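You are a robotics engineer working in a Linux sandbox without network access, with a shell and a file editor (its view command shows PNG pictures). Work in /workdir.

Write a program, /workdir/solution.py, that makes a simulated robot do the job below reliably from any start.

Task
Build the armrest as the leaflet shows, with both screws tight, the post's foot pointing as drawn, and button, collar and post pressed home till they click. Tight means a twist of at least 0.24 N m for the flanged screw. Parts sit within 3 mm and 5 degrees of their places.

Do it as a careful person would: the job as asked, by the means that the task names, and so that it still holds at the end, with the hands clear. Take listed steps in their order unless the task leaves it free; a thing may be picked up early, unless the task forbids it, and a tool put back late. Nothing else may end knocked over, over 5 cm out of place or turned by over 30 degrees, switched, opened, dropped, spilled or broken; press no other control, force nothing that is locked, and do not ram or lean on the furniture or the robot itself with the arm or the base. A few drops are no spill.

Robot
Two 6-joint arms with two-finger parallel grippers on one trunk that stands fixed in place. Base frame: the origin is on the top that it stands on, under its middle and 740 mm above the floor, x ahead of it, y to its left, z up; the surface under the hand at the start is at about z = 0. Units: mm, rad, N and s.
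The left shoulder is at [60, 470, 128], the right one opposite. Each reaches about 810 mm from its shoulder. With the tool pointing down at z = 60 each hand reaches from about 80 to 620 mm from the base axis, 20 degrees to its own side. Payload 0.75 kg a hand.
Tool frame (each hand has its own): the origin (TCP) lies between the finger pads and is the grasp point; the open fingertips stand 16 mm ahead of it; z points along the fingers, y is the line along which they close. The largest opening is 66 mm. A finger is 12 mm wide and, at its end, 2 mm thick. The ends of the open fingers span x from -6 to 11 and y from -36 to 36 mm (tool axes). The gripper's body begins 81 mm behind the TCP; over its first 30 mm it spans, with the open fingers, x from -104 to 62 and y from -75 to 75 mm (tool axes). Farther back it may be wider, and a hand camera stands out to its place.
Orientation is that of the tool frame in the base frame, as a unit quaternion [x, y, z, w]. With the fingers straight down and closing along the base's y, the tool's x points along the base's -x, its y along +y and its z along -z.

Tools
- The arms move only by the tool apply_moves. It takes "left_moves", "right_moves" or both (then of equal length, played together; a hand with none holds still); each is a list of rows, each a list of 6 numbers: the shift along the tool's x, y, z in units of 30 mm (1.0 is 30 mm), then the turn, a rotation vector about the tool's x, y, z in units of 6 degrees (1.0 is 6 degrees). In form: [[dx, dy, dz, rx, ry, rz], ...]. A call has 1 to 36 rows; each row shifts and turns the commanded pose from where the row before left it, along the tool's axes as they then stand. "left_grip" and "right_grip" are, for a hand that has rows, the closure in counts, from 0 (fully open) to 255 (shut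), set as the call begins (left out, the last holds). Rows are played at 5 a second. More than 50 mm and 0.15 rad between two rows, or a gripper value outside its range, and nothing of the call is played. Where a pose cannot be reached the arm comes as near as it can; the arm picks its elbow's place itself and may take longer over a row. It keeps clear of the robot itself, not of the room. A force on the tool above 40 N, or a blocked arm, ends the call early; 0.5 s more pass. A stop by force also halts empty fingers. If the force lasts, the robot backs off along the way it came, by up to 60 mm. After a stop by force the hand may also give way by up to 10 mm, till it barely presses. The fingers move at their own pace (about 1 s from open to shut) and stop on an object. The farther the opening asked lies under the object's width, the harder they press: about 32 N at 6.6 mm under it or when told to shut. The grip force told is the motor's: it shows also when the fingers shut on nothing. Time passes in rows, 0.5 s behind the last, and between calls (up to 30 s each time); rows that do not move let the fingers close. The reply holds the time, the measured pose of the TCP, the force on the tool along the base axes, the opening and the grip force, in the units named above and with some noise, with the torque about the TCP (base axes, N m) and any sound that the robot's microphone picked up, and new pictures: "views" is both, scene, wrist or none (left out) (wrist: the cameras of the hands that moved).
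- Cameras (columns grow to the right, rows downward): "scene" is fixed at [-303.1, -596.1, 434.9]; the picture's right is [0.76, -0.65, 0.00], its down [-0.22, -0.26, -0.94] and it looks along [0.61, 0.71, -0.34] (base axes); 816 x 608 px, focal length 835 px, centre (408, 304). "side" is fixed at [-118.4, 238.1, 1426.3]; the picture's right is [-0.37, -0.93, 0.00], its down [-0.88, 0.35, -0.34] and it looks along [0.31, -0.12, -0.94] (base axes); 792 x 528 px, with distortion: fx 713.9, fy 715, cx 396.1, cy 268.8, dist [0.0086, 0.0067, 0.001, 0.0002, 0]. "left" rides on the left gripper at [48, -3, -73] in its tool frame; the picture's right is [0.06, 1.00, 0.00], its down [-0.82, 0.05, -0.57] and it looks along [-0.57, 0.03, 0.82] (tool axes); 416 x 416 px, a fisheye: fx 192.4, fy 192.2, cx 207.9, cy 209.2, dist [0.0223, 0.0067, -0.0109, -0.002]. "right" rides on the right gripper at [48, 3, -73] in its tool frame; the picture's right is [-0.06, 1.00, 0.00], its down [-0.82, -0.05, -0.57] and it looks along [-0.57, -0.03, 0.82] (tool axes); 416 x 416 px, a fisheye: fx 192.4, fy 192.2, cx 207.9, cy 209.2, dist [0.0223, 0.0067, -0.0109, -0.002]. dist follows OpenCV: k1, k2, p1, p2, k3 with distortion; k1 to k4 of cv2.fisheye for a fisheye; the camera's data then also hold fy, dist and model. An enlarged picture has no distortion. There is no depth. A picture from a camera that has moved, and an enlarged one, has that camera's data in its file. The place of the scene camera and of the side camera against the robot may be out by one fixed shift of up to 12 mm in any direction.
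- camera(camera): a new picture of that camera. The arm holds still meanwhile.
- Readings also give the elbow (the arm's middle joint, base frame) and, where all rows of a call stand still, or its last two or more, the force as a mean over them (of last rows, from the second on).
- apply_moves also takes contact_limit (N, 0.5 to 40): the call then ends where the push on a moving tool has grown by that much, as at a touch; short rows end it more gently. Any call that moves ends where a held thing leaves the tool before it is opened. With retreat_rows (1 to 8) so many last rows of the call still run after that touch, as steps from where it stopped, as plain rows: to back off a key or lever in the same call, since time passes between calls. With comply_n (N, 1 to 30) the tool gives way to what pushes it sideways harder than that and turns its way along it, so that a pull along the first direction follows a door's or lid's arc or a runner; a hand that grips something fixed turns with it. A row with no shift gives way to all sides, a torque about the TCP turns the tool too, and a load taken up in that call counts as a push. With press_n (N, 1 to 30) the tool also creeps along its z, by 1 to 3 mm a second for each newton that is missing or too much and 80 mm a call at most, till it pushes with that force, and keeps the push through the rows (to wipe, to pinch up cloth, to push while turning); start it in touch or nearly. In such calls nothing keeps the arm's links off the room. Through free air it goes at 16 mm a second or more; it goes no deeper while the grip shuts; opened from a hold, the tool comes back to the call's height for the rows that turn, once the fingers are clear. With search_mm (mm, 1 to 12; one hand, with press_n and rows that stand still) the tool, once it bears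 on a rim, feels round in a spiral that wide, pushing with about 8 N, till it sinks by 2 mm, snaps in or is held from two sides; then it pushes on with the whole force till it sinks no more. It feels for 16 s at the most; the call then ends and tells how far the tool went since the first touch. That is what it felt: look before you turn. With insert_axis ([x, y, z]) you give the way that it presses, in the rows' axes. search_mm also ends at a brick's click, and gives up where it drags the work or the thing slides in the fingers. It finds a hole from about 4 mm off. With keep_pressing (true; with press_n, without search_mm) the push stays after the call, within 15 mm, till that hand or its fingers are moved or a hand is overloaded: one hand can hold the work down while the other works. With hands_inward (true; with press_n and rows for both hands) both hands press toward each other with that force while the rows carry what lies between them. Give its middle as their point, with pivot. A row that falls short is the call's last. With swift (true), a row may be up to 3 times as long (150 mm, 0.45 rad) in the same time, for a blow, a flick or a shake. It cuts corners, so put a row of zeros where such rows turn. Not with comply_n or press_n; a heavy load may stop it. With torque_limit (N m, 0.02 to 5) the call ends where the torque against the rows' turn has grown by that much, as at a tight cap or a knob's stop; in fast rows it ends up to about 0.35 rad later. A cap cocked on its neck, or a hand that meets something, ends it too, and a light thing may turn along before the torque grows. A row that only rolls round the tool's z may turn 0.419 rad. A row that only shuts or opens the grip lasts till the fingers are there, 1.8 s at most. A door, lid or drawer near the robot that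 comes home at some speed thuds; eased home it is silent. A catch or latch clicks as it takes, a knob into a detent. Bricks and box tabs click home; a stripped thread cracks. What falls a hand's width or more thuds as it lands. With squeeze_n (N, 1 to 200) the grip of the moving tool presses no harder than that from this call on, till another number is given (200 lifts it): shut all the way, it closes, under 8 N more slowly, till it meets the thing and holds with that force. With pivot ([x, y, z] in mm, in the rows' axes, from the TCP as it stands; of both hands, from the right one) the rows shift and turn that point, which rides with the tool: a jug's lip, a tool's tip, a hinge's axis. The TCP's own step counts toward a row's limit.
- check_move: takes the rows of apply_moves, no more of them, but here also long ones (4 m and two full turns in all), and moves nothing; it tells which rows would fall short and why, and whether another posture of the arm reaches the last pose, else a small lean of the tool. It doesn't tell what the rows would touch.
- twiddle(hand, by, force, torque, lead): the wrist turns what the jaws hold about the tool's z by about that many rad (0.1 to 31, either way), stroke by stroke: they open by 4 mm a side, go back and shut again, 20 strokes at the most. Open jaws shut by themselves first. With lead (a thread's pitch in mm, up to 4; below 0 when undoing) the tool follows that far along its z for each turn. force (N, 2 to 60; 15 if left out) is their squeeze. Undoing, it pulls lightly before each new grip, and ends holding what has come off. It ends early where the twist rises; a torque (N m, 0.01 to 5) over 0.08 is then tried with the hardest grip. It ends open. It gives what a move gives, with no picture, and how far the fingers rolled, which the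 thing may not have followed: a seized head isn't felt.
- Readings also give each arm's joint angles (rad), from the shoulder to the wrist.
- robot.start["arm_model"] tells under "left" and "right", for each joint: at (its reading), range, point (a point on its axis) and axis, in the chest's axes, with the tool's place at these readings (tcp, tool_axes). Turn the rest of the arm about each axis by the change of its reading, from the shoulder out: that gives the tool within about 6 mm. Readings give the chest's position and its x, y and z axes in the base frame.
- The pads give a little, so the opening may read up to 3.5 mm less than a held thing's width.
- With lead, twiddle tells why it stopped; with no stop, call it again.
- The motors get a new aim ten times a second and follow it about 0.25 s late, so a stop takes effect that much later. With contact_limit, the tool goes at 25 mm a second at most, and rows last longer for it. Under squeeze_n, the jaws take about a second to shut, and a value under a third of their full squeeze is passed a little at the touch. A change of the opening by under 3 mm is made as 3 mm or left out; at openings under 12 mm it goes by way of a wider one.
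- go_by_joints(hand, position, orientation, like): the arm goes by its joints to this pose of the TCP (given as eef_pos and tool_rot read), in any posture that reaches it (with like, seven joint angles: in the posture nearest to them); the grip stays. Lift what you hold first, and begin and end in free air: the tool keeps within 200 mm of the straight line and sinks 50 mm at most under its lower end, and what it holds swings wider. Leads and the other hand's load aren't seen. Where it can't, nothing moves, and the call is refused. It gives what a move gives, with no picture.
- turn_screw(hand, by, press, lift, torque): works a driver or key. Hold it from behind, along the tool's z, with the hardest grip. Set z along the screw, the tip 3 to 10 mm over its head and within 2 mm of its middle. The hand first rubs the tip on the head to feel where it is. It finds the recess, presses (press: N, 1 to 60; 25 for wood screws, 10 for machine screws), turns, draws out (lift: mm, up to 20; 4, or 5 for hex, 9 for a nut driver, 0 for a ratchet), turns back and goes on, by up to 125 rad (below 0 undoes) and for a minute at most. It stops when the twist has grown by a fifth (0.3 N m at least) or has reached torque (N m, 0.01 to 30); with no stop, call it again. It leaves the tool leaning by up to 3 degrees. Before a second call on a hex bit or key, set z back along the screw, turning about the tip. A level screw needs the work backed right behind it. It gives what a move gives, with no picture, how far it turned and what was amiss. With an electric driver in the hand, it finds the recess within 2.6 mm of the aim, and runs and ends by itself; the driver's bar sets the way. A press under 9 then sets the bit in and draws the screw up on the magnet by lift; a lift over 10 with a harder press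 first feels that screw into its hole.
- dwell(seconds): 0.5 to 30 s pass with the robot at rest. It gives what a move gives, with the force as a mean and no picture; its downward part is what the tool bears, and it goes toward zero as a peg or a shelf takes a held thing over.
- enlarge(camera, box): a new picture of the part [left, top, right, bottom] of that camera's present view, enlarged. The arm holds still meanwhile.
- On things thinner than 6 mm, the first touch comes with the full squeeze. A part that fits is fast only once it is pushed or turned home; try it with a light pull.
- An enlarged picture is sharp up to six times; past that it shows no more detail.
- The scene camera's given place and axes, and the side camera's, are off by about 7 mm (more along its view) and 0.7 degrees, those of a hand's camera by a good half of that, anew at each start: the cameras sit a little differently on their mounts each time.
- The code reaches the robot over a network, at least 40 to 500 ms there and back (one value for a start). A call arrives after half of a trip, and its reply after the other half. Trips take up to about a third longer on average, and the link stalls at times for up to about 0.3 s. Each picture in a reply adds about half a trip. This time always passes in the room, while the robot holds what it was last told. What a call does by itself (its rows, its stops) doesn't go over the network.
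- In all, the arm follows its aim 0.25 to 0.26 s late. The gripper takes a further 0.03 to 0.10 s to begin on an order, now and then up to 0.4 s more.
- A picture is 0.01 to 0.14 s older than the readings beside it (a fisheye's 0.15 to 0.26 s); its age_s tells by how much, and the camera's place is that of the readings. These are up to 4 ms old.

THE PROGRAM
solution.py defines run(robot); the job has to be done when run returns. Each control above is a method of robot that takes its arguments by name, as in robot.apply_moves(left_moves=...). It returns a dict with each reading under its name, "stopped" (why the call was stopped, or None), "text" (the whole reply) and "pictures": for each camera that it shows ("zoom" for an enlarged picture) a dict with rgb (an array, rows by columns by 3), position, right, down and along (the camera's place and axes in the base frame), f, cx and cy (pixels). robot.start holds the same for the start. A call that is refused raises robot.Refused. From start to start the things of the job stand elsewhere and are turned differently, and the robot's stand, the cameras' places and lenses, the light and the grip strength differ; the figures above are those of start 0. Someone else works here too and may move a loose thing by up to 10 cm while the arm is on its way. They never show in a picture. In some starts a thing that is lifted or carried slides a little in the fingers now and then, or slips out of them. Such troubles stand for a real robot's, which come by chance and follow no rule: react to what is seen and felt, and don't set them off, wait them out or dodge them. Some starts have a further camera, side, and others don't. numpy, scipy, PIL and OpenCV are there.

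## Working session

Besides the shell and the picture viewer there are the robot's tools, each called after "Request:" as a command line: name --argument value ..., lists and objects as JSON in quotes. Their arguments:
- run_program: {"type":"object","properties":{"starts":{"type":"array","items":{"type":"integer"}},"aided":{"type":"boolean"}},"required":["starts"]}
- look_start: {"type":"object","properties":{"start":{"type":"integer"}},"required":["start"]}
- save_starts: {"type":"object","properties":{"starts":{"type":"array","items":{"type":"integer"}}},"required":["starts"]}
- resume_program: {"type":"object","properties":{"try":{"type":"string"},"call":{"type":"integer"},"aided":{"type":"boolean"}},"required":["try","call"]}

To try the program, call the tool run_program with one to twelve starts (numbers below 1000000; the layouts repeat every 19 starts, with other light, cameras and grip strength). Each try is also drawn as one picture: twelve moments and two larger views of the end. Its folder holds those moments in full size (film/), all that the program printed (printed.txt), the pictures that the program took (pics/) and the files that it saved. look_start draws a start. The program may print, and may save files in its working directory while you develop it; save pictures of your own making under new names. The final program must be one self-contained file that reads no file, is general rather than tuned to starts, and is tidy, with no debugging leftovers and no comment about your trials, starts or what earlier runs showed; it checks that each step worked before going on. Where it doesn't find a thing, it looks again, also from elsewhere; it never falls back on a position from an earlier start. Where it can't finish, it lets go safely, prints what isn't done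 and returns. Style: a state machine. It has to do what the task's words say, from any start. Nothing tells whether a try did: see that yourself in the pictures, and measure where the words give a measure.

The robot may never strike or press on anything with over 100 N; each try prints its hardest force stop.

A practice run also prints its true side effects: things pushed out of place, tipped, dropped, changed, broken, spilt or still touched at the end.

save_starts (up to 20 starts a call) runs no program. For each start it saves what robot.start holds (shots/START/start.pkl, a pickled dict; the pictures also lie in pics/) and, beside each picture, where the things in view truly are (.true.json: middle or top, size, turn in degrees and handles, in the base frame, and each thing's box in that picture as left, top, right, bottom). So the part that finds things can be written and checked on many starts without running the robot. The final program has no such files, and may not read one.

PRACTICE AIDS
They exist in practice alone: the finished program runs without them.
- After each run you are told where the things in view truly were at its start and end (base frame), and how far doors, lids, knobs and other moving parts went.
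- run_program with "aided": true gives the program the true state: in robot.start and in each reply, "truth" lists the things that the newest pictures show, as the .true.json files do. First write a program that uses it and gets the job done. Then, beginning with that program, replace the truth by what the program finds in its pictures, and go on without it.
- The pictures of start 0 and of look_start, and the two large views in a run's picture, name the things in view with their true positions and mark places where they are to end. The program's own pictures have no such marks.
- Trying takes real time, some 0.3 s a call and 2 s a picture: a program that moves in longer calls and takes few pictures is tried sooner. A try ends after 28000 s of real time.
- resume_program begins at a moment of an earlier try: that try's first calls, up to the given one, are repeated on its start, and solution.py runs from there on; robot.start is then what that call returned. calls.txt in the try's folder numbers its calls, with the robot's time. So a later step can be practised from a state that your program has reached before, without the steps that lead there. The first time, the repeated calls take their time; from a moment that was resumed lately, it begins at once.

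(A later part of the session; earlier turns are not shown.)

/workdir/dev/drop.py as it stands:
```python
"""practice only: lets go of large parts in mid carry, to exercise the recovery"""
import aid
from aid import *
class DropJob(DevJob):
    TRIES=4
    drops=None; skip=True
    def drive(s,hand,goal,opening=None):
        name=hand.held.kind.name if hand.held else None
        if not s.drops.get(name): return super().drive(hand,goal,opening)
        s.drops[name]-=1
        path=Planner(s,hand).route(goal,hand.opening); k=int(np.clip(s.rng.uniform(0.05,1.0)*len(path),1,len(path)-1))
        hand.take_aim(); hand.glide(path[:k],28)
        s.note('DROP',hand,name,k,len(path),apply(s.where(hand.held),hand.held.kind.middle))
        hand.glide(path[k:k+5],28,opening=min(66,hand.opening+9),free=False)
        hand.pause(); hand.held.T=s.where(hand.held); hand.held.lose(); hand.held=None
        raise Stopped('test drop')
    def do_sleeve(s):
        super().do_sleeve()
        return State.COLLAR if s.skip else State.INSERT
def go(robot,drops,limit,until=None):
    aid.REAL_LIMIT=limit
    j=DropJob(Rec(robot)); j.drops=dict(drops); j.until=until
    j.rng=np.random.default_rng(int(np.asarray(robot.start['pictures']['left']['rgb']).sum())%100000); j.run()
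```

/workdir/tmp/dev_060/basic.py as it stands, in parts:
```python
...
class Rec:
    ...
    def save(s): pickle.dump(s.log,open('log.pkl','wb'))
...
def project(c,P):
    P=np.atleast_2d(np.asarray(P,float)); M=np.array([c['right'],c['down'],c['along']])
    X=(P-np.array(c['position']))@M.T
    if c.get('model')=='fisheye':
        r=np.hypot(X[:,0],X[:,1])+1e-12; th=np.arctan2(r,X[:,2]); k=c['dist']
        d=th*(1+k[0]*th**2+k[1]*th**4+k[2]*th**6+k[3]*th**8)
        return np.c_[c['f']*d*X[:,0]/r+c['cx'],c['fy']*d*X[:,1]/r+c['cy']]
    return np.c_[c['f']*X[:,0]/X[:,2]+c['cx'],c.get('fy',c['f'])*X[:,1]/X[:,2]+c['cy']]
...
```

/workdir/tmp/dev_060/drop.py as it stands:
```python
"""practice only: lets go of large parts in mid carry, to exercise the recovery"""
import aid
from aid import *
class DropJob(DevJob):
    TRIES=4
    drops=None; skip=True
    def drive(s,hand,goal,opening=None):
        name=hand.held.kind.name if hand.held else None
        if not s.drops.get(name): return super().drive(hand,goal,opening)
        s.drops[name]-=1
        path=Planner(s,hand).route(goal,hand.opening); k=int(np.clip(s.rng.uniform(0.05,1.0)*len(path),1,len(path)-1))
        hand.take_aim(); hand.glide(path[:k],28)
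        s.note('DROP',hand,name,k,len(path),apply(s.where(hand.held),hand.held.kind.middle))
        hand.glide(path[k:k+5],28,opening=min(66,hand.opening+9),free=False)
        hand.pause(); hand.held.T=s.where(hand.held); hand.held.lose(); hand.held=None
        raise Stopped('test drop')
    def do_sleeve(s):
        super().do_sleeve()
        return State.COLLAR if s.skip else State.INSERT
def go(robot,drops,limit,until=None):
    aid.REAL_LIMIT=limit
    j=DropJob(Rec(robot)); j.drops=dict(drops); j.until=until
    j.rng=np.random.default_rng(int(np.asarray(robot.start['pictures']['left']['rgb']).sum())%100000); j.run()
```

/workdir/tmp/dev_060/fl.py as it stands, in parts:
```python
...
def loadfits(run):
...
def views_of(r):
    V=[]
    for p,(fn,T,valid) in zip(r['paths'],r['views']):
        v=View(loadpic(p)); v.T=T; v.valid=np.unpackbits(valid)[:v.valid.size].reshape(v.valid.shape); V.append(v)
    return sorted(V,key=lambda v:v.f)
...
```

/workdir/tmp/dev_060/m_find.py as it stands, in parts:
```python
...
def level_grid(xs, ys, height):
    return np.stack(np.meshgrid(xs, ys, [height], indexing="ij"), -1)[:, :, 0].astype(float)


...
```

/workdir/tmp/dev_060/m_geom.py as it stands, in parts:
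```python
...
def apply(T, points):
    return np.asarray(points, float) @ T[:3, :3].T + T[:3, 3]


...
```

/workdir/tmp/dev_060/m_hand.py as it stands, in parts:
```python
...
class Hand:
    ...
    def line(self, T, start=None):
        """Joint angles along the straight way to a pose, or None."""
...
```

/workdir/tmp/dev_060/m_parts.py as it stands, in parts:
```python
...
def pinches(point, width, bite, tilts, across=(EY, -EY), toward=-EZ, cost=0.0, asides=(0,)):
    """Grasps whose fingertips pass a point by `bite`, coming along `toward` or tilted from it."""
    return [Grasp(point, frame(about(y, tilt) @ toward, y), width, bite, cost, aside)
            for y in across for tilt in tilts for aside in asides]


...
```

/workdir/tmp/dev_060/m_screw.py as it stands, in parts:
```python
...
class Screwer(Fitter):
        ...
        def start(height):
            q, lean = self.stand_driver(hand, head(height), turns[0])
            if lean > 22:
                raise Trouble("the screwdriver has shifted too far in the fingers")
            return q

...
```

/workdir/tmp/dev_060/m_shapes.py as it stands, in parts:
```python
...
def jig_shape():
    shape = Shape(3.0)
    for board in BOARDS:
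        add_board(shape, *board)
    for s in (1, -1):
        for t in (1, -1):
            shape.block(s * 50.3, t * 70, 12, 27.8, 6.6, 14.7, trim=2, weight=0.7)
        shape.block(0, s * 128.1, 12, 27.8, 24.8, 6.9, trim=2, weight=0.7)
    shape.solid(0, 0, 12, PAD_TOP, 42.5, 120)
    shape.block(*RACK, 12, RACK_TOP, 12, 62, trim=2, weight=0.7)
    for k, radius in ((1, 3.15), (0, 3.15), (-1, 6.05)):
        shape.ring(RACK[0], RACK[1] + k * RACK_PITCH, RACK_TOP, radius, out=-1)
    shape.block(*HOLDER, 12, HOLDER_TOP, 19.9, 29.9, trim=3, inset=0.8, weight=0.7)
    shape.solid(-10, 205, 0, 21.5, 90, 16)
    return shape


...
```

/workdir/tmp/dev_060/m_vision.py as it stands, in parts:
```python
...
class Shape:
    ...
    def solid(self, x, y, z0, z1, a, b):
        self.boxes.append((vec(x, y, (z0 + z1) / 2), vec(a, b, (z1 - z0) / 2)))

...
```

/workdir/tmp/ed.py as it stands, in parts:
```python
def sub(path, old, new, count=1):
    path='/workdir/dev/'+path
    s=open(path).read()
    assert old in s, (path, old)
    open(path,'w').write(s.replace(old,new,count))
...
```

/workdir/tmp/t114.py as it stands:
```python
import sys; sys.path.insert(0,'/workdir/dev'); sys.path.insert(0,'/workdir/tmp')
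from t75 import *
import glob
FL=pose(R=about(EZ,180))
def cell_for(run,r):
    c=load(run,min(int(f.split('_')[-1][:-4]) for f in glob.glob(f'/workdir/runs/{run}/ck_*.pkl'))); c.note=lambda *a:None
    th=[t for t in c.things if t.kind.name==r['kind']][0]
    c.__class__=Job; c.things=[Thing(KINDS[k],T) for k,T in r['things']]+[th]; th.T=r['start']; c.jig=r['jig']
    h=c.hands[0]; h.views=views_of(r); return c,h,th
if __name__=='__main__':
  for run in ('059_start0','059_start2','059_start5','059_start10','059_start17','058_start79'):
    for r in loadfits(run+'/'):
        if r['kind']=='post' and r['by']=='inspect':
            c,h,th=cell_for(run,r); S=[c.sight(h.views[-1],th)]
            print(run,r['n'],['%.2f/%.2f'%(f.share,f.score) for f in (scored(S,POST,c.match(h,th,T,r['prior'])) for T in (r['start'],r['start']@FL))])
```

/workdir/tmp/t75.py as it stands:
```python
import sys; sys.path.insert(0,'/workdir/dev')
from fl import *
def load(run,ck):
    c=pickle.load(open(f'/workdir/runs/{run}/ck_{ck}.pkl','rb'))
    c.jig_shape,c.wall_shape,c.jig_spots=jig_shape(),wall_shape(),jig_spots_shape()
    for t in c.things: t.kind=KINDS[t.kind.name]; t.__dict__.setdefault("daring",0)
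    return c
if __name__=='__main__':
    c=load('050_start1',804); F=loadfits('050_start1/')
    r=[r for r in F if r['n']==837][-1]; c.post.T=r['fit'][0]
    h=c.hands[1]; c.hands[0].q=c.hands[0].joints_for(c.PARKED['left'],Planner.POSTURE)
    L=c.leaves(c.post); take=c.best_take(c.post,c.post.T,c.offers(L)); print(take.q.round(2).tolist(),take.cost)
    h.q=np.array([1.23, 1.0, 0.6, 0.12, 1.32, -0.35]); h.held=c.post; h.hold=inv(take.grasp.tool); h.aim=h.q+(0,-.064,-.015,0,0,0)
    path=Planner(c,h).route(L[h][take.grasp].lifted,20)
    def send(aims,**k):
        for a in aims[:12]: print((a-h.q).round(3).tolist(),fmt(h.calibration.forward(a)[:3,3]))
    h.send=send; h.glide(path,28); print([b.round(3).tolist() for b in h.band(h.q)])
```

```bash
cd /workdir && python tools_montage.py tmp/m.png 4 1 runs/060_start6/pics/149_left.png runs/060_start11/pics/410_left.png runs/060_start13/pics/151_left.png runs/060_start9/pics/144_left.png runs/060_start6/pics/153_left.png runs/060_start11/pics/414_left.png runs/060_start13/pics/155_left.png runs/060_start9/pics/148_left.png; sed -n 190,226p dev/m_shapes.py; cat dev/m_hand.py
```

```text
    shape.solid(490, 0, 0, 2000, 100, 2000)
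    return shape


TIP = vec(3.4, 0, 16)       # the middle of the fingertips' ends in the tool's frame


def finger_shape(opening):
    """The edges of both fingertips as their own camera sees them, in the tool's frame."""
    shape = Shape(1.5, swell=0.01)
    for s in (1, -1):
        corners = TIP + (FINGER_OUTLINE + (0, opening / 2, 0)) * (1, s, 1)
        shape.line(corners[1], corners[1] + (7, s * 16.43, -36), -EZ, EX, trim=1.5)
        shape.line(corners[-1], corners[-2], -EZ, EX, trim=1.5)
        shape.line(corners[0], corners[-1], -EZ, EX, trim=1, weight=2)
    return shape


FINGER_OUTLINE = np.array([(5.14, 0, 0), (5.14, 1.54, 0), (16, 26, -55), (22, 26, -57), (25, 30, -64), (24, 31, -72),
                           (16, 34, -78), (16, 34, -92), (-22, 7, -92), (-37, 7, -70), (-21.7, 4.7, -46), (-5.14, 0, 0)])


@functools.cache
def hand_balls(opening):
    """Balls (x, y, z, radius) that fill the fingers and the gripper, in the tool's frame."""
    balls = []
    for height in (0.5, 4, 8, 13, 19, 26, 35, 46, 58, 72, 86):
        back = min(height, 62)
        inner, outer = 0.1 * back, 1.54 + 0.45 * back
        near, far, radius = 5.14 + 0.2 * back + 8 * (height > 50), -5.14 - 0.4 * back, 0.5 + 0.08 * back
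        for x in (near - radius, (near + far) / 2, far + radius):
            for y in (inner + radius, outer - radius):
                balls += [(TIP[0] + x, s * (opening / 2 + y), TIP[2] - height, radius) for s in (1, -1)]
    balls += [(x, y, -85, 12) for x in (-14, 0, 14) for y in (-63, -42, -21, 0, 21, 42, 63)]
    balls += [(x, y, -98, 17) for x in (-24, 24) for y in (-58, -29, 0, 29, 58)]
    balls += [(53, 0, -80, 15), (-55, 0, -130, 22), (-85, 0, -128, 30), (0, 0, -135, 32), (0, 0, -170, 32), (0, 0, -200, 34)]
    return np.array(balls)
from m_kin import *
from m_shapes import *


# ---------------------------------------------------------------------------
# One arm: where its tool truly is, and moving it there against the joints' friction
# ---------------------------------------------------------------------------
class Trouble(Exception):
    """A step did not work."""


class Overdue(Exception):
    """The job has taken too long to go on with."""


class Stopped(Trouble):
    """The robot ended a move early."""


class Calibration:
    """Maps joint readings to the tool's true pose, learnt from sightings of the jig.

    Unknowns: joint offsets, sag of three joints, shift and turn of the base, twist of the tool."""
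    PRIOR = np.r_[np.radians([1, 1.5, 1.5, 3, 3, 4]), np.radians([0.4, 0.4, 0.8]), 15, 15, 3, math.radians(1),
                  1.5, 1, 1, np.radians([0.5, 0.5, 1])]
    UNEXPLAINED = np.diag(np.r_[0.5, 0.5, 0.5, np.radians([0.15, 0.15, 0.15])] ** 2)

    def __init__(self, chain):
        self.chain = chain
        self.x = np.zeros(len(self.PRIOR))
        self.cov = np.diag(self.PRIOR ** 2)
        self.sightings = []
        self.rest = (np.zeros(6), np.zeros(6))      # joints and unexplained twist of the last sighting

    def loads(self, q):
        """Rough weight moments on shoulder, elbow and wrist pitch, each up to about 1."""
        fore = math.sin(q[1] + q[2])
        hand = math.cos(q[1] + q[2]) * math.cos(q[3]) * math.sin(q[4]) + fore * math.cos(q[4])
        pitch = math.cos(q[1] + q[2]) * math.sin(q[4]) + fore * math.cos(q[3]) * math.cos(q[4])
        loads = np.zeros((6, 3))
        loads[1, 0] = 0.55 * math.sin(q[1] + self.chain.crank) + 0.35 * fore + 0.1 * hand
        loads[2, 1] = 0.8 * fore + 0.2 * hand
        loads[4, 2] = pitch
        return loads

    def bend(self, q):
        return self.x[:6] + self.loads(q) @ self.x[6:9]

    def ends(self):
        return pose(self.x[9:12], rot_z(self.x[12])), pose(self.x[13:16], rot(self.x[16:19]))

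    def modelled(self, q):
        base, tool = self.ends()
        return base @ self.chain.forward(q + self.bend(q)) @ tool

    def leftover(self, q):
        return self.rest[1] * math.exp(-np.linalg.norm(q - self.rest[0]) / 0.6)

    def forward(self, q):
        return nudged(self.modelled(q), self.leftover(q))

    def inverse(self, T, near, margin=0.02):
        base, tool = self.ends()
        q = near
        for _ in range(3):
            bent = self.chain.inverse(inv(base) @ nudged(T, -self.leftover(q)) @ inv(tool), near + self.bend(near), -0.12)
            if bent is None:
                return None
            q = bent - self.bend(q)
        return q if self.chain.allows(q, margin) else None

    def slopes(self, q):
        T, J = self.modelled(q), self.chain.jacobian(q + self.bend(q))
        tool = np.kron(np.eye(2), T[:3, :3])
        return np.c_[J, J @ self.loads(q), np.eye(6)[:, :3], np.r_[cross(EZ, T[:3, 3]), EZ], tool]

    def doubt(self, q):
        """Covariance of the tool's pose."""
        A = self.slopes(q)
        return A @ self.cov @ A.T + 2 * self.UNEXPLAINED

    def learn(self, q, T, cov):
        """Takes in that the tool was seen at T with these readings."""
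        self.sightings = [s for s in self.sightings if np.abs(s[0] - q).max() > 0.04][-50:] + [(q.copy(), T, cov)]
        for _ in range(3):
            H = np.diag(self.PRIOR ** -2.0)
            g = -H @ self.x
            for joints, seen, noise in self.sightings:
                A, r = self.slopes(joints), gap(seen, self.modelled(joints))
                W = np.linalg.inv(noise + self.UNEXPLAINED)
                W = W / max(1, math.sqrt(r @ W @ r) / 4) if len(self.sightings) > 3 else W
                H, g = H + A.T @ W @ A, g + A.T @ W @ r
            self.x = self.x + np.linalg.solve(H, g)
        self.cov = np.linalg.inv(H)
        self.rest = (q.copy(), self.UNEXPLAINED @ np.linalg.solve(self.UNEXPLAINED + cov, gap(T, self.modelled(q))))


class Hand:
    FRICTION = vec(1.5, 2, 2, 3, 5, 3.5) * 1e-3       # how far an aim leads a sliding joint
    DRAG = vec(0, 26, 5, 0, 0, 0) * 1e-3              # how much farther under its full weight
    SAG = vec(0, 34, 4, 0, 0, 0) * 1e-3               # how far that weight pulls it off its aim
    JERK = vec(1.3, 2.5, 3, 3.5, 3.5, 3) * 1e-3       # how unevenly a joint breaks loose
    STIFFNESS = vec(100, 340, 380, 65, 90, 15) * 1e3  # N mm per rad
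    LIFTS = 1.02                                      # the greatest burden that the shoulder can raise
    OPEN = 66.0

    def __init__(self, cell, side):
        self.cell, self.side = cell, side
        start = cell.robot.start
        self.chain = Chain(start["arm_model"][side], vec(*start["chest position"]).round())
        self.calibration = Calibration(self.chain)
        self.read(start)
        self.aim = self.q.copy()            # the commanded joint angles
        self.adrift = True                  # whether the robot's own aim may differ from them
        self.bias = np.zeros(6)             # what has been learnt beyond SAG
        self.roughness = np.ones(6)         # and as a factor on the friction
        self.mount = inv(self.chain.forward(self.q)) @ View(start["pictures"][side]).told
        self.told_mount = self.mount.copy()
        self.views = []                     # pictures taken since the last move
        self.held = None                    # the thing in the fingers
        self.hold = None                    # its pose in the tool's frame
        self.felt = False                   # whether a touch has told its height in the fingers
        self.source = None                  # the stance in which it was taken
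        self.mishaps = collections.Counter()    # what speaks against grasps that have gone wrong

    # -- readings ----------------------------------------------------------
    def read(self, reply):
        self.readings = list(reply[self.side + "_joint angles"])
        q = np.array(self.readings)[Chain.JOINTS] * self.chain.signs
        told = pose(reply[self.side + "_eef_pos"], Rotation.from_quat(reply[self.side + "_tool_rot"]).as_matrix())
        J, weights = self.chain.jacobian(q), vec(0.15, 0.15, 0.15, 1e-3, 1e-3, 1e-3) ** -2
        H = (J.T * weights) @ J + np.eye(6) / 6e-4 ** 2
        self.q = q + np.linalg.solve(H, (J.T * weights) @ gap(told, self.chain.forward(q)))
        self.opening = reply[self.side + "_gripper_width"]
        self.squeeze = reply[self.side + "_gripper_force"]
        self.force = vec(*reply.get(self.side + "_mean force", reply[self.side + "_force"]))
        self.torque = vec(*reply[self.side + "_wrist_torque"])

    @property
    def T(self):
        return self.calibration.forward(self.q)

    @property
    def touching(self):
        return self.force[2] > 7

    def joints_for(self, T, near=None, margin=0.02):
        return self.calibration.inverse(T, self.q if near is None else near, margin)

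    def burden(self, q, kind=None, hold=None):
        """The load on the shoulder, with the part in the fingers or with one of this kind that is held so."""
        kind, hold = (kind, hold) if kind else (self.held.kind, self.hold)
        lever = math.dist(apply(self.calibration.forward(q) @ hold, kind.middle)[:2], self.chain.shoulder[:2])
        return self.calibration.loads(q + self.calibration.bend(q))[1, 0] + kind.weight * lever / 11500

    def balls(self, opening):
        """Balls that fill the gripper and its load, in the tool's frame."""
        balls = hand_balls(int(round(opening)))
        if self.held:
            points = apply(self.hold, self.held.kind.points)
            balls = np.r_[balls, np.c_[points, np.ones(len(points))]]
        return balls

    # -- moving ------------------------------------------------------------
    def closure(self, opening):
        return int(np.clip(round(255 * (1 - opening / self.OPEN)), 0, 255))

    def band(self, q):
        """Middle and half width of the range of aims, less the readings, in which the joints stay put."""
        weight, sag = self.calibration.loads(q).sum(1), 0.0
        if self.held:
            sag = self.held.kind.weight * self.slopes(q, apply(self.hold, self.held.kind.middle))[2] / self.STIFFNESS
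        friction = self.roughness * (self.FRICTION + self.DRAG * np.abs(weight)) + 0.6 * np.abs(sag) * (self.DRAG > 0)
        return self.bias - self.SAG * weight + sag, friction

    def aim_for(self, q, way):
        """The aim that brings the joints to rest at q, coming from below (way 1) or from above (way -1)."""
        lead, friction = self.band(q)
        return q + lead + way * friction

    def way(self):
        """Where in their bands the joints stand: -1 and 1 are the edges."""
        lead, friction = self.band(self.q)
        return (self.aim - self.q - lead) / friction

    def send(self, aims, opening=None, free=True, **options):
        """Commands these joint angles, a row each. `free` says that the tool touches nothing."""
        if opening is not None:
            options[self.side + "_grip"] = self.closure(opening)
        before, aims = self.q, self.bridged(aims)
        self.views = []
        for first in range(0, len(aims), 36):
            poses = [self.chain.forward(aim) for aim in [self.aim] + aims[first:first + 36]]
            steps = [inv(a) @ b for a, b in zip(poses, poses[1:])]
            rows = [np.r_[step[:3, 3] / 30, np.degrees(rotvec(step[:3, :3])) / 6].round(7).tolist() for step in steps]
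            reply = self.cell.call("apply_moves", **{self.side + "_moves": rows}, **options)
            self.aim = aims[first + len(rows) - 1].copy()
            short = any("out of reach" in key for key in reply)
            if reply["stopped"] or short:
                self.aim, self.adrift = self.q.copy(), True
                if short:
                    self.take_aim()
                raise Stopped(f"the {self.side} hand was stopped: {reply['stopped'] or 'out of reach'}")
        if free and not self.touching:
            last = aims[-1] - aims[-4] if len(aims) > 3 else self.q - before
            sliding = (np.abs(self.q - before) > 3e-3) & (np.abs(last) > 1e-3)
            way = self.way()
            expected = np.where(sliding, np.sign(last), np.clip(way, -1, 1))
            self.bias += (0.65 if len(aims) > 5 else 0.45) * (way - expected) * self.band(self.q)[1]
            self.roughness = np.clip(self.roughness + 0.1 * np.clip((way - expected) * expected, -1, 1), 0.6, 1.7)

    def take_aim(self):
        """Rows are relative, so after a stop the robot is told once where to stand."""
        if self.adrift:
            aim, T = self.q.copy(), self.chain.forward(self.q)
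            self.cell.call("go_by_joints", hand=self.side, position=T[:3, 3].tolist(), like=self.readings,
                           orientation=Rotation.from_matrix(T[:3, :3]).as_quat().tolist())
            self.aim, self.adrift, self.views = aim, False, []

    def glide(self, path, pace=40.0, **options):
        """Runs through joint angles at `pace` mm a row at the most, easing in and out."""
        points = [self.q] + list(path)
        steps = [np.zeros(6)] + [b - a for a, b in zip(points, points[1:])]
        poses = [self.chain.forward(q) for q in points]
        lengths = [0.0]
        for a, b, step in zip(poses, poses[1:], steps[1:]):
            far, turn = apart(a, b)
            lengths.append(lengths[-1] + max(far / pace, turn / min(7.5, 0.4 * pace), np.abs(step).max() / 0.2, 1e-6))
        count = max(1, math.ceil(lengths[-1] + min(2.0, lengths[-1])))
        speeds = np.minimum(1, 0.36 * np.minimum(np.arange(count) + 1.5, count - np.arange(count)))
        marks = np.cumsum(speeds) / speeds.sum() * lengths[-1]
        aims, way, last = [], np.clip(self.way(), -1, 1), self.q
        for q in np.array([np.interp(marks, lengths, column) for column in np.array(points).T]).T:
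            way = np.clip(way + 5 * (q - last) / self.band(q)[1], -1, 1)
            aims.append(self.aim_for(q, way))
            last = q
        self.send(aims, **options)

    def bridged(self, aims):
        """The aims with rows put in where a step would be too long, or would cut a corner at the straight wrist."""
        out, last = [], self.aim
        for aim in aims:
            step = aim - last
            far, turn = apart(self.chain.forward(last), self.chain.forward(aim))
            count = max(far / 47, turn / (8.2 if np.abs(step[:5]).max() > 1e-9 else 23.6), 1e-6)
            if last[4] * aim[4] < 0.02:
                count = max(count, math.sqrt(abs(step[4]) * np.abs(step[:4]).max() / 0.003))
            out += list(np.linspace(last, aim, math.ceil(count) + 1)[1:])
            last = aim
        return out

    def line(self, T, start=None):
        """Joint angles along the straight way to a pose, or None."""
        q = self.q if start is None else start
        origin = self.calibration.forward(q)
        d = gap(T, origin)
        count = math.ceil(max(np.linalg.norm(d[:3]) / 15, np.linalg.norm(d[3:]) / 0.1, 1e-6))
        path = []
        for k in range(count):
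            following = self.joints_for(nudged(origin, d * (k + 1) / count), q)
            if following is None or np.abs(following - q).max() > 0.6:
                return None
            q = following
            path.append(q)
        return path

    def move(self, T, pace=12.0, **options):
        path = self.line(T)
        if path is None:
            raise Trouble(f"the {self.side} hand cannot move there in a line")
        self.glide(path, pace, **options)

    def back_off(self, distance):
        """Draws the tool back along its fingers, or lifts it where the arm cannot do that."""
        paths = (self.line(self.T @ pose(-share * distance * EZ)) for share in (1, 0.6))
        self.glide(next((path for path in paths if path), [self.sunk(-distance, TIP)]), 10)

    def pause(self, **options):
        self.send([self.aim], free=False, **options)

    def step_joints(self, change, rows=1, **options):
        """A small change of some joints, with their friction taken up first."""
        goal = self.aim_for(self.q + change, np.sign(change))
        goal = np.where(change > 0, np.maximum(goal, self.aim + change / 2), np.minimum(goal, self.aim + change / 2))
        goal = np.where(change == 0, self.aim, goal)
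        self.send([goal - change * k / rows for k in reversed(range(rows))], **options)

    def sunk(self, depth, point, q=None):
        """The joints after the shoulder alone has lowered a point of the tool by this much."""
        q = (self.q if q is None else q).copy()
        height = apply(self.calibration.forward(q), point)[2] - depth
        for _ in range(2):
            where = apply(self.calibration.forward(q), point)
            q[1] += (where[2] - height) / ((where - self.chain.shoulder) @ rot_z(q[0])[:, 0])
        return q

    def over(self, T, point, height):
        """The pose from which the shoulder alone lowers the tool onto T."""
        q = self.joints_for(T)
        if q is None:
            raise Trouble(f"the {self.side} hand cannot reach that far")
        return self.calibration.forward(self.sunk(-height, point, q))

    def settle(self, T, point, across, degrees, height=0.0, within=1.5, tries=8):
        """Edges about till a point of the tool, `height` over its goal, would sink onto the goal."""
        allowed = np.r_[across, across, within, np.radians(np.ones(3) * degrees)]
        for attempt in range(tries + 1):
            above = apply(self.T, point)[2] - apply(T, point)[2]
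            landing = self.calibration.forward(self.sunk(above, point))
            error = gap(T @ pose(point), landing @ pose(point))
            error[2] = max(height - above, 2.5) if self.touching else height - above
            error /= allowed
            worst = max(math.hypot(*error[:2]), *np.abs(error[2:]))
            if worst < 1 or attempt == tries:
                return worst
            J = self.slopes(self.q, point)
            J[[0, 1, 3, 4, 5]] -= np.outer(J[[0, 1, 3, 4, 5], 1], J[2] / J[2, 1])
            J /= allowed[:, None]
            best = (np.inf, None)
            for chosen in (np.flatnonzero([n >> j & 1 for j in range(6)]) for n in range(1, 64)):
                A = J[:, chosen]
                change = np.linalg.solve(A.T @ A + np.eye(len(chosen)) * 100, A.T @ error)
                cost = ((error - A @ change) ** 2).sum() + 0.35 * ((A * self.JERK[chosen]) ** 2).sum()
                if cost < best[0]:
                    best = (cost, chosen, change)
            change = np.zeros(6)
            change[best[1]] = best[2]
            self.step_joints(change, rows=2 if np.abs(change).max() > 0.012 else 1)

    def lower(self, height, point, force=6.0):
        """Sinks a point of the tool to a height, or till the push is `force`; tells how much is left."""
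        for _ in range(6):
            left = apply(self.T, point)[2] - height
            if left < 0.5 or self.force[2] > force:
                break
            change = self.sunk(max(left, 1.5), point) - self.q
            self.step_joints(change, rows=math.ceil(left / 4), free=False)
        return apply(self.T, point)[2] - height

    def rise(self, height, point):
        """Lifts a point of the tool at least to a height."""
        for _ in range(4):
            left = height - apply(self.T, point)[2]
            if left > 0:
                self.step_joints(self.sunk(-left - 2, point) - self.q, rows=math.ceil(left / 8), free=False)

    def slopes(self, q, point):
        """The Jacobian of a point of the tool."""
        J = self.chain.jacobian(q + self.calibration.bend(q))
        J[:3] += cross(J[3:].T, self.calibration.forward(q)[:3, :3] @ point).T
        return J

    def bearing(self, q, way, point, force):
        """The aim for a point of the tool to push down with this force at these joint angles."""
        way = np.where(np.arange(6) == 1, 1, way)
        return self.aim_for(q, way) - force * self.slopes(q, point)[2] / self.STIFFNESS

    def push(self, point, force):
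        """One step toward the reading of a point of the tool that pushes straight down with this force."""
        felt = self.slopes(self.q, np.zeros(3)).T @ np.r_[self.force, 1e3 * self.torque]
        goal = self.aim + 0.55 * (felt - force * self.slopes(self.q, point)[2]) / self.STIFFNESS
        self.send([goal], free=False)

    def rub(self, point, radius):
        """Circles a point of the tool that bears on something, so that it can slip into a mouth."""
        used = vec(1, 0, 0.6, 1, 1, 0)
        inverse = used[:, None] * np.linalg.pinv(self.slopes(self.q, point)[:3] * used, rcond=0.05)
        changes = [inverse @ (radius * math.cos(a), radius * math.sin(a), 0) for a in np.arange(10) * math.pi / 4]
        friction = self.band(self.q)[1]
        aims = [self.aim + change + np.clip(3 * change, -friction, friction) for change in changes]
        self.send(aims + [self.aim], free=False)

    def relax(self):
        self.send([self.aim_for(self.q, 0)], free=False)

    # -- seeing ------------------------------------------------------------
    def picture(self, point=None, radius=None):
        """A picture of the hand's camera: all that it sees, or a ball round a point."""
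        if point is None:
            view = View(self.cell.call("camera", camera=self.side)["pictures"][self.side])
        else:
            wide = self.cell.lens[self.side]
            wide.T = self.T @ self.mount
            far = np.linalg.norm(point - wide.T[:3, 3])
            half = np.clip(wide.f * math.atan2(radius, far), wide.width / 12, wide.width / 3.4)
            middle = np.clip(wide.project(point) + 0.5, half, wide.width - half)
            box = np.r_[middle - half, middle + half].tolist()
            view = View(self.cell.call("enlarge", camera=self.side, box=box)["pictures"]["zoom"])
        self.mask_fingers(view)
        self.views.append(view)
        self.refresh()
        return view

    def refresh(self):
        for view in self.views:
            view.T = self.T @ self.mount

    def mask_fingers(self, view):
        view.T = self.mount.copy()
        view.unmasked = view.valid.copy()
        mask = np.zeros_like(view.valid)
        corners = np.r_[FINGER_OUTLINE, FINGER_OUTLINE[:1]]
        outline = np.concatenate([np.linspace(a, b, 8) for a, b in zip(corners, corners[1:])])
        for s in (1, -1):
            pixels = view.project(TIP + (outline + (0, self.opening / 2, 0)) * (1, s, 1))
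            cv2.fillPoly(mask, [np.clip(pixels, -2e4, 2e4).round().astype(np.int32)], 1)
        size = 2 * math.ceil(0.8 * view.f / 90) + 3
        rays = view.rays(np.stack(np.meshgrid(np.arange(view.width), np.arange(view.height)), -1))
        view.valid[(cv2.dilate(mask, np.ones((size, size), np.uint8)) > 0) | (rays[..., 2] < -0.15 * rays[..., 0])] = 0

    def calibrate_mount(self):
        """Finds where the camera sits from how it sees the open fingertips; tells whether that worked."""
        view = self.picture(apply(self.T, (3, 0, 10)), 52)
        masked, view.valid, view.T = view.valid, view.unmasked, self.told_mount
        fingers, best = finger_shape(self.opening), Fit(np.eye(4))
        for depth in np.arange(-15, 16, 2.5):
            start = search_shape(view, fingers, pose(depth * self.told_mount[:3, 2]), 45, blur=2.5)[1]
            fit = fit_shape([view], fingers, pose(start[:3, 3]), spread(6, 0.3), reach=(10, 6, 3, 2), centre=np.eye(4))
            best = max(best, fit, key=lambda f: f.share - 0.2 * f.rms)
        view.valid, view._edge_maps = masked, {}
        if best.share > 0.92:
            self.mount = inv(best.T) @ self.told_mount
        self.views.remove(view)
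        self.cell.note("mount", self, best.share, best.p)
        return best.share > 0.92
```

View /workdir/tmp/m.png

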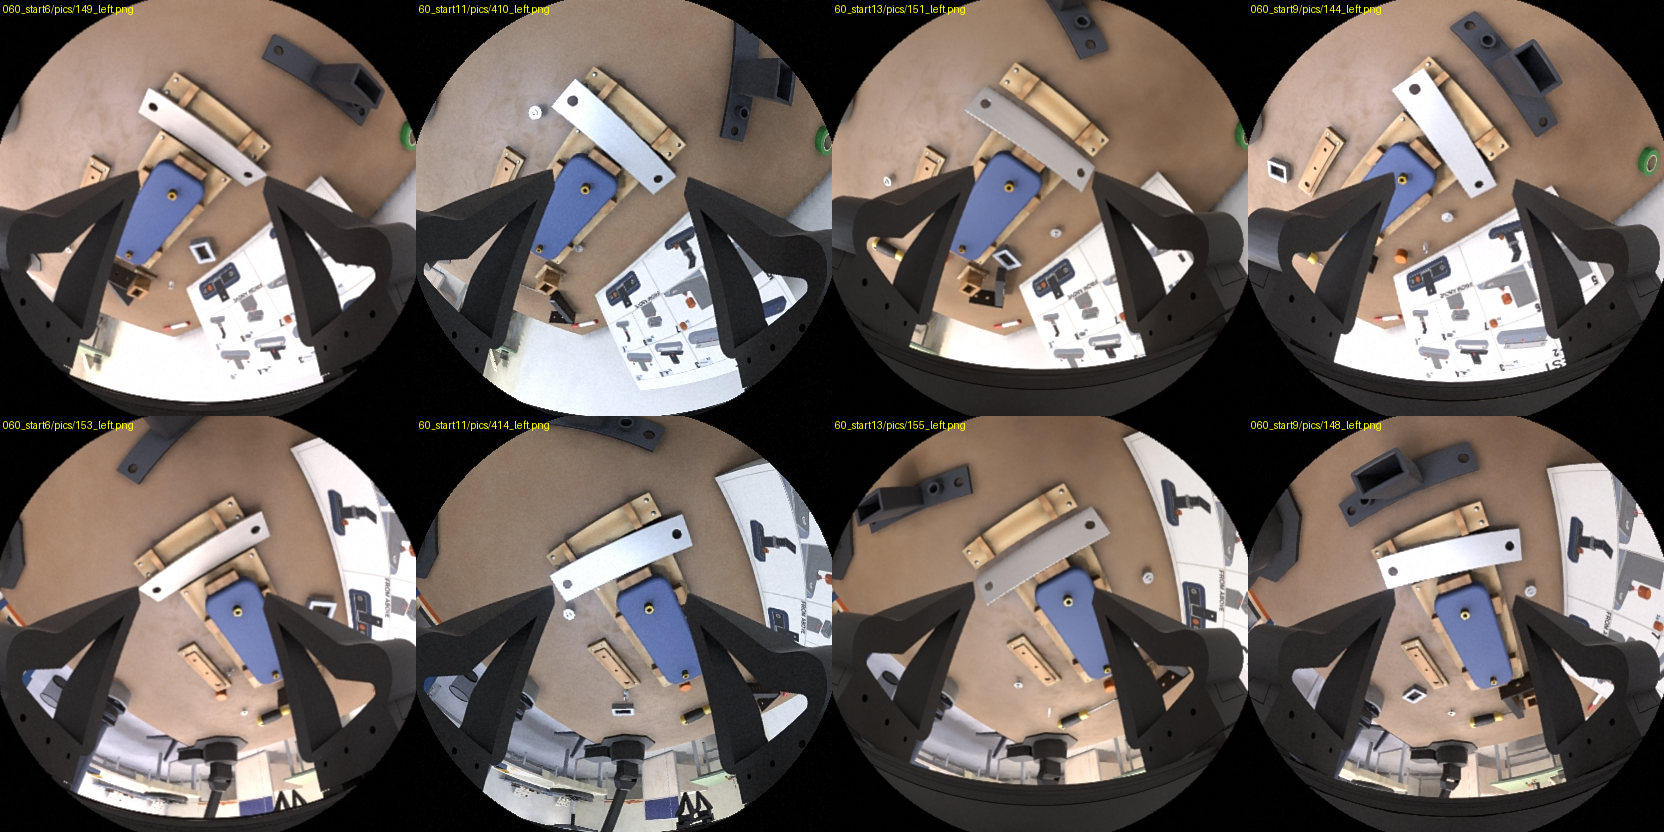

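```bash
cd /workdir && for d in runs/0[45]*_start* runs/060*; do f=$d/printed.txt; [ -f $f ] && grep -H "left the tool\|slipped\|shifted too" $f | sed 's/printed.txt//; s/the commanded.*//; s/runs.//' | cut -c1-170 | head -3; done; ls runs | grep -c "^0[45]"; python -c "import mujoco" 2>&1; python -c "import pybullet" 2>&1
```

```text
046_start0/:tightening the screws: the right hand was stopped: stopped in row 5 (right hand): the held thing left the tool; 
047_start0/:tightening the screws: the right hand was stopped: stopped in row 5 (right hand): the held thing left the tool; 
049_start2/:tightening the screws: the right hand was stopped: stopped in row 5 (right hand): the held thing left the tool; 
050_start6/:tightening the screws: the right hand was stopped: stopped in row 4 (right hand): the held thing left the tool; 
050_start7/:setting the sleeve over the studs: the left hand was stopped: stopped in row 8 (left hand): the held thing left the tool; 
051_start23/:laying the plate over the studs: the left hand was stopped: stopped in row 6 (left hand): the held thing left the tool; 
051_start27/:laying the plate over the studs: the left hand was stopped: stopped in row 6 (left hand): the held thing left the tool; 
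051_start27/:laying the plate over the studs: the left hand was stopped: stopped in row 6 (left hand): the held thing left the tool; 
051_start27/:setting the screws in: the right hand was stopped: stopped in row 20 (right hand): the held thing left the tool; 
051_start30/:setting the spring in: the spring has shifted too far in the fingers
053_start23/:tightening the screws: the right hand was stopped: stopped in row 6 (right hand): the held thing left the tool; 
053_start27/:setting the spring in: the spring has shifted too far in the fingers
053_start37/:laying the plate over the studs: the left hand was stopped: stopped in row 1 (left hand): the held thing left the tool; 
053_start39/:laying the plate over the studs: the left hand was stopped: stopped in row 13 (left hand): the held thing left the tool; 
053_start43/:setting the spring in: the spring has shifted too far in the fingers
054_start38/:laying the plate over the studs: the left hand was stopped: stopped in row 15 (left hand): the held thing left the tool; 
054_start43/:laying the plate over the studs: the left hand was stopped: stopped in row 5 (left hand): the held thing left the tool; 
054_start43/:tightening the screws: the right hand was stopped: stopped in row 5 (right hand): the held thing left the tool; 
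055_start51/:laying the plate over the studs: the left hand was stopped: stopped in row 6 (left hand): the held thing left the tool; 
055_start53/:pressing the post home: the right hand was stopped: stopped in row 11 (right hand): the held thing left the tool; 
057_start59/:laying the plate over the studs: the left hand was stopped: stopped in row 11 (left hand): the held thing left the tool; 
057_start61/:pressing the post home: the right hand was stopped: stopped in row 5 (right hand): the held thing left the tool; 
058_start59/:setting the sleeve over the studs: the left hand was stopped: stopped in row 14 (left hand): the held thing left the tool; 
058_start68/:setting the sleeve over the studs: the sleeve has shifted too far in the fingers
058_start79/:pressing the post home: the right hand was stopped: stopped in row 22 (right hand): the held thing left the tool; 
059_start11/:laying the plate over the studs: the left hand was stopped: stopped in row 6 (left hand): the held thing left the tool; 
059_start17/:laying the plate over the studs: the plate has shifted too far in the fingers
060_start16/:freeing the left hand: the left hand was stopped: stopped in row 1 (left hand): the held thing left the tool; 
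060_start8/:laying the plate over the studs: the left hand was stopped: stopped in row 14 (left hand): the held thing left the tool; 
109
Traceback (most recent call last):
  File "<string>", line 1, in <module>
    import pybullet
ModuleNotFoundError: No module named 'pybullet'
```

```bash
cd /workdir && cat > tmp/t119.py <<'E'
from t114 import *
from PIL import Image
# orthographic views of the empty rack, from the fits' pictures
out=[]
for run in ('060_start0','060_start4','060_start8'):
    for r in loadfits(run+'/'):
        if r['kind']=='sleeve' and r['by']=='inspect':
            V=views_of(r); v=min(V,key=lambda v:v.f); row=[]
            print(run,r['n'],fmt(apply(inv(r['jig']),v.T[:3,3])))
            rgb=np.asarray(Image.open(f'/workdir/runs/{run}/pics/{v.file}.png').convert('RGB')) if hasattr(v,'file') and v.file else None
            for z in (12,22):
                g=level_grid(np.arange(-130,110,.3),np.arange(130,260,.3),z); px=v.project(apply(r['jig'],g.reshape(-1,3))).reshape(*g.shape[:2],2).astype(np.float32)
                im=cv2.remap(np.ascontiguousarray(v.smooth.astype(np.uint8) if rgb is None else rgb),px[...,0],px[...,1],cv2.INTER_CUBIC).transpose(1,0,2).copy()
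                for x in range(-120,110,20): cv2.line(im,(int((x+130)/.3),0),(int((x+130)/.3),12),(255,0,0)); cv2.putText(im,str(x),(int((x+130)/.3)-12,24),0,.4,(255,0,0))
                for y in range(140,260,10): cv2.line(im,(0,int((y-130)/.3)),(12,int((y-130)/.3)),(255,0,0)); cv2.putText(im,str(y),(14,int((y-130)/.3)+4),0,.4,(255,0,0))
                row.append(im)
            out.append(np.hstack(row)); break
Image.fromarray(np.vstack(out)).save('m.png')
E
cd tmp && python t119.py
```

```text
060_start0 147 [-73.1 403.2 197.1]
060_start4 165 [9.0 314.1 182.8]
060_start8 164 [51.0 379.1 207.4]
```

View /workdir/tmp/m.png

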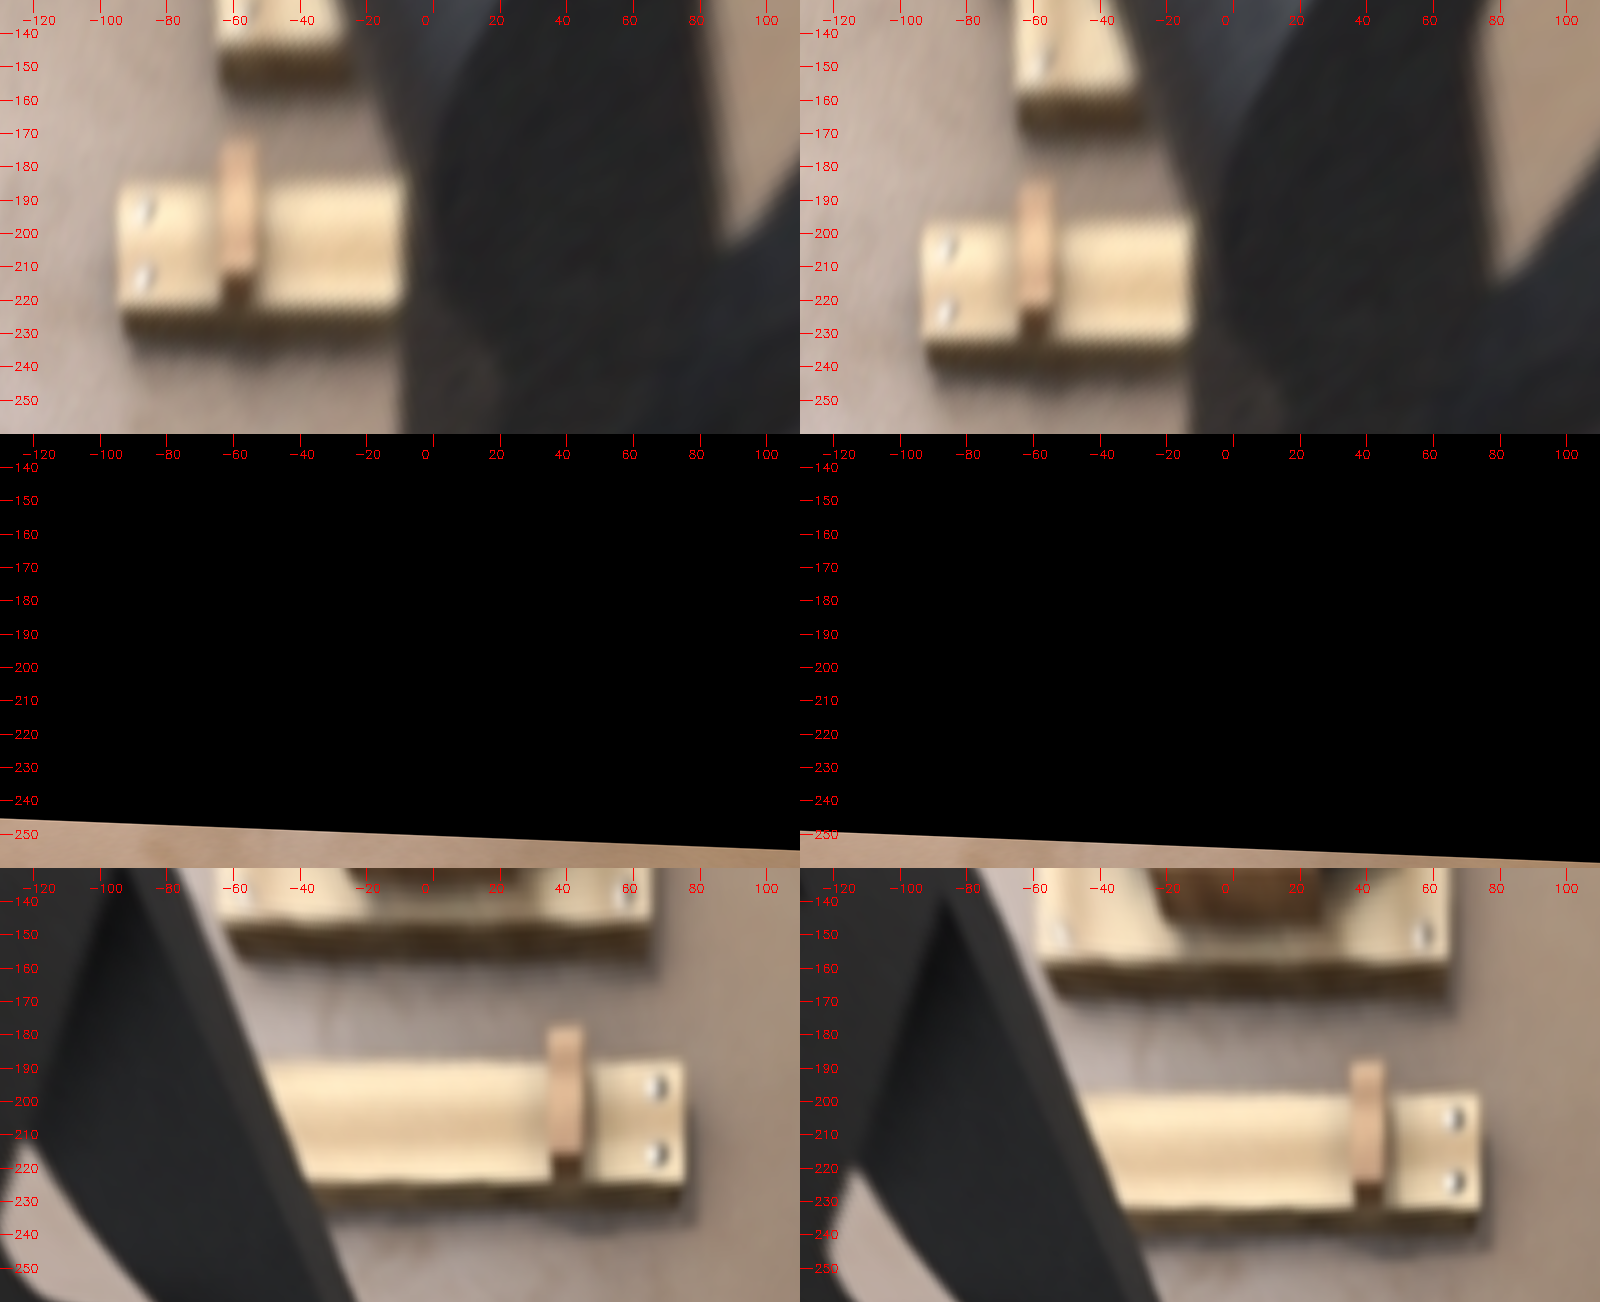

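```bash
cd /workdir && cat > tmp/e1.py <<'E'
from ed import *
sub('m_shapes.py','''    shape.solid(-10, 205, 0, 21.5, 90, 16)
''','''    shape.solid(-10, 205, 0, 12, 85, 18)
    for x in (-60, 40):
        shape.solid(x, 205, 12, 21.5, 5, 18)
''')
E
cd tmp && python e1.py && cd .. && cat > solution.py <<'E'
import sys; sys.path.insert(0,'/workdir/dev')
from drop import *
def run(robot):
    k=int(robot.start['truth'][0]['centre'][0])
    along=[t for t in robot.start['truth'] if t['name']=='arm sleeve'][0]['yaw']
    PLATE.grasps=pinches((80 if along>0 else 45,0,2),48,3,(0,),(EY,))+pinches((-80 if along>0 else -45,0,2),48,3,(0,),(EY,))
    go(robot,{},400,until='SLEEVE')
E
```

```text
(no output)
```

Request:
run_program --starts '[6,7]' --aided true

```text
start 6: the program ran to its end; ended at 144 s after 95 calls; force stops 0; side effects: none; picture: runs/061_start6/film.png
truly, at the start (base frame, mm): backing plate middle [385.0, 190.0, 24.0], turned 0.0 degrees; arm sleeve middle [466.0, 344.0, 50.0], turned 16.0 degrees; button spring middle [536.0, -183.0, 13.0], turned -151.0 degrees; flanged screw middle [260.0, -254.0, 9.0], turned 17.0 degrees; flanged screw middle [308.0, -79.0, 6.0], turned -98.0 degrees; height button middle [253.0, -135.0, 11.0], turned -132.0 degrees; guide collar middle [523.0, -29.0, 9.0], turned -34.0 degrees; arm post middle [450.0, -253.0, 41.0], turned -139.0 degrees; arm pad middle [395.0, -15.0, 31.0], turned -90.0 degrees; cross screwdriver middle [375.0, -325.0, 15.0], turned -1.0 degrees; leaflet middle [679.0, 25.0, 133.0], turned -90.0 degrees
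truly, at the end (base frame, mm): backing plate middle [394.0, -14.0, 40.0], turned -90.0 degrees; arm sleeve middle [466.0, 344.0, 50.0], turned 16.0 degrees; button spring middle [536.0, -183.0, 13.0], turned -151.0 degrees; flanged screw middle [260.0, -254.0, 9.0], turned 17.0 degrees; flanged screw middle [308.0, -79.0, 6.0], turned -98.0 degrees; height button middle [253.0, -135.0, 11.0], turned -132.0 degrees; guide collar middle [523.0, -29.0, 9.0], turned -34.0 degrees; arm post middle [450.0, -253.0, 41.0], turned -139.0 degrees; arm pad middle [395.0, -15.0, 31.0], turned -90.0 degrees; cross screwdriver middle [375.0, -325.0, 15.0], turned -1.0 degrees; leaflet middle [679.0, 25.0, 133.0], turned -90.0 degrees
The armrest is built.

start 7: the program ran to its end; ended at 159 s after 105 calls; force stops 0; side effects: none; picture: runs/061_start7/film.png
truly, at the start (base frame, mm): backing plate middle [385.0, 190.0, 24.0], turned 0.0 degrees; arm sleeve middle [459.0, 363.0, 50.0], turned -100.0 degrees; button spring middle [265.0, -142.0, 13.0], turned 66.0 degrees; flanged screw middle [430.0, -167.0, 9.0], turned -127.0 degrees; flanged screw middle [294.0, 109.0, 9.0], turned 53.0 degrees; height button middle [228.0, -52.0, 11.0], turned -90.0 degrees; guide collar middle [328.0, -210.0, 9.0], turned -95.0 degrees; arm post middle [503.0, -185.0, 22.0], turned 125.0 degrees; arm pad middle [395.0, -15.0, 31.0], turned -90.0 degrees; cross screwdriver middle [379.0, -355.0, 15.0], turned 17.0 degrees; leaflet middle [679.0, 25.0, 133.0], turned -90.0 degrees
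truly, at the end (base frame, mm): backing plate middle [396.0, -15.0, 40.0], turned 90.0 degrees; arm sleeve middle [459.0, 363.0, 50.0], turned -100.0 degrees; button spring middle [265.0, -142.0, 13.0], turned 66.0 degrees; flanged screw middle [430.0, -167.0, 9.0], turned -127.0 degrees; flanged screw middle [294.0, 109.0, 9.0], turned 53.0 degrees; height button middle [228.0, -52.0, 11.0], turned -90.0 degrees; guide collar middle [328.0, -210.0, 9.0], turned -95.0 degrees; arm post middle [503.0, -185.0, 22.0], turned 125.0 degrees; arm pad middle [395.0, -16.0, 31.0], turned -90.0 degrees; cross screwdriver middle [379.0, -355.0, 15.0], turned 17.0 degrees; leaflet middle [679.0, 25.0, 133.0], turned -90.0 degrees
The armrest is built.
```

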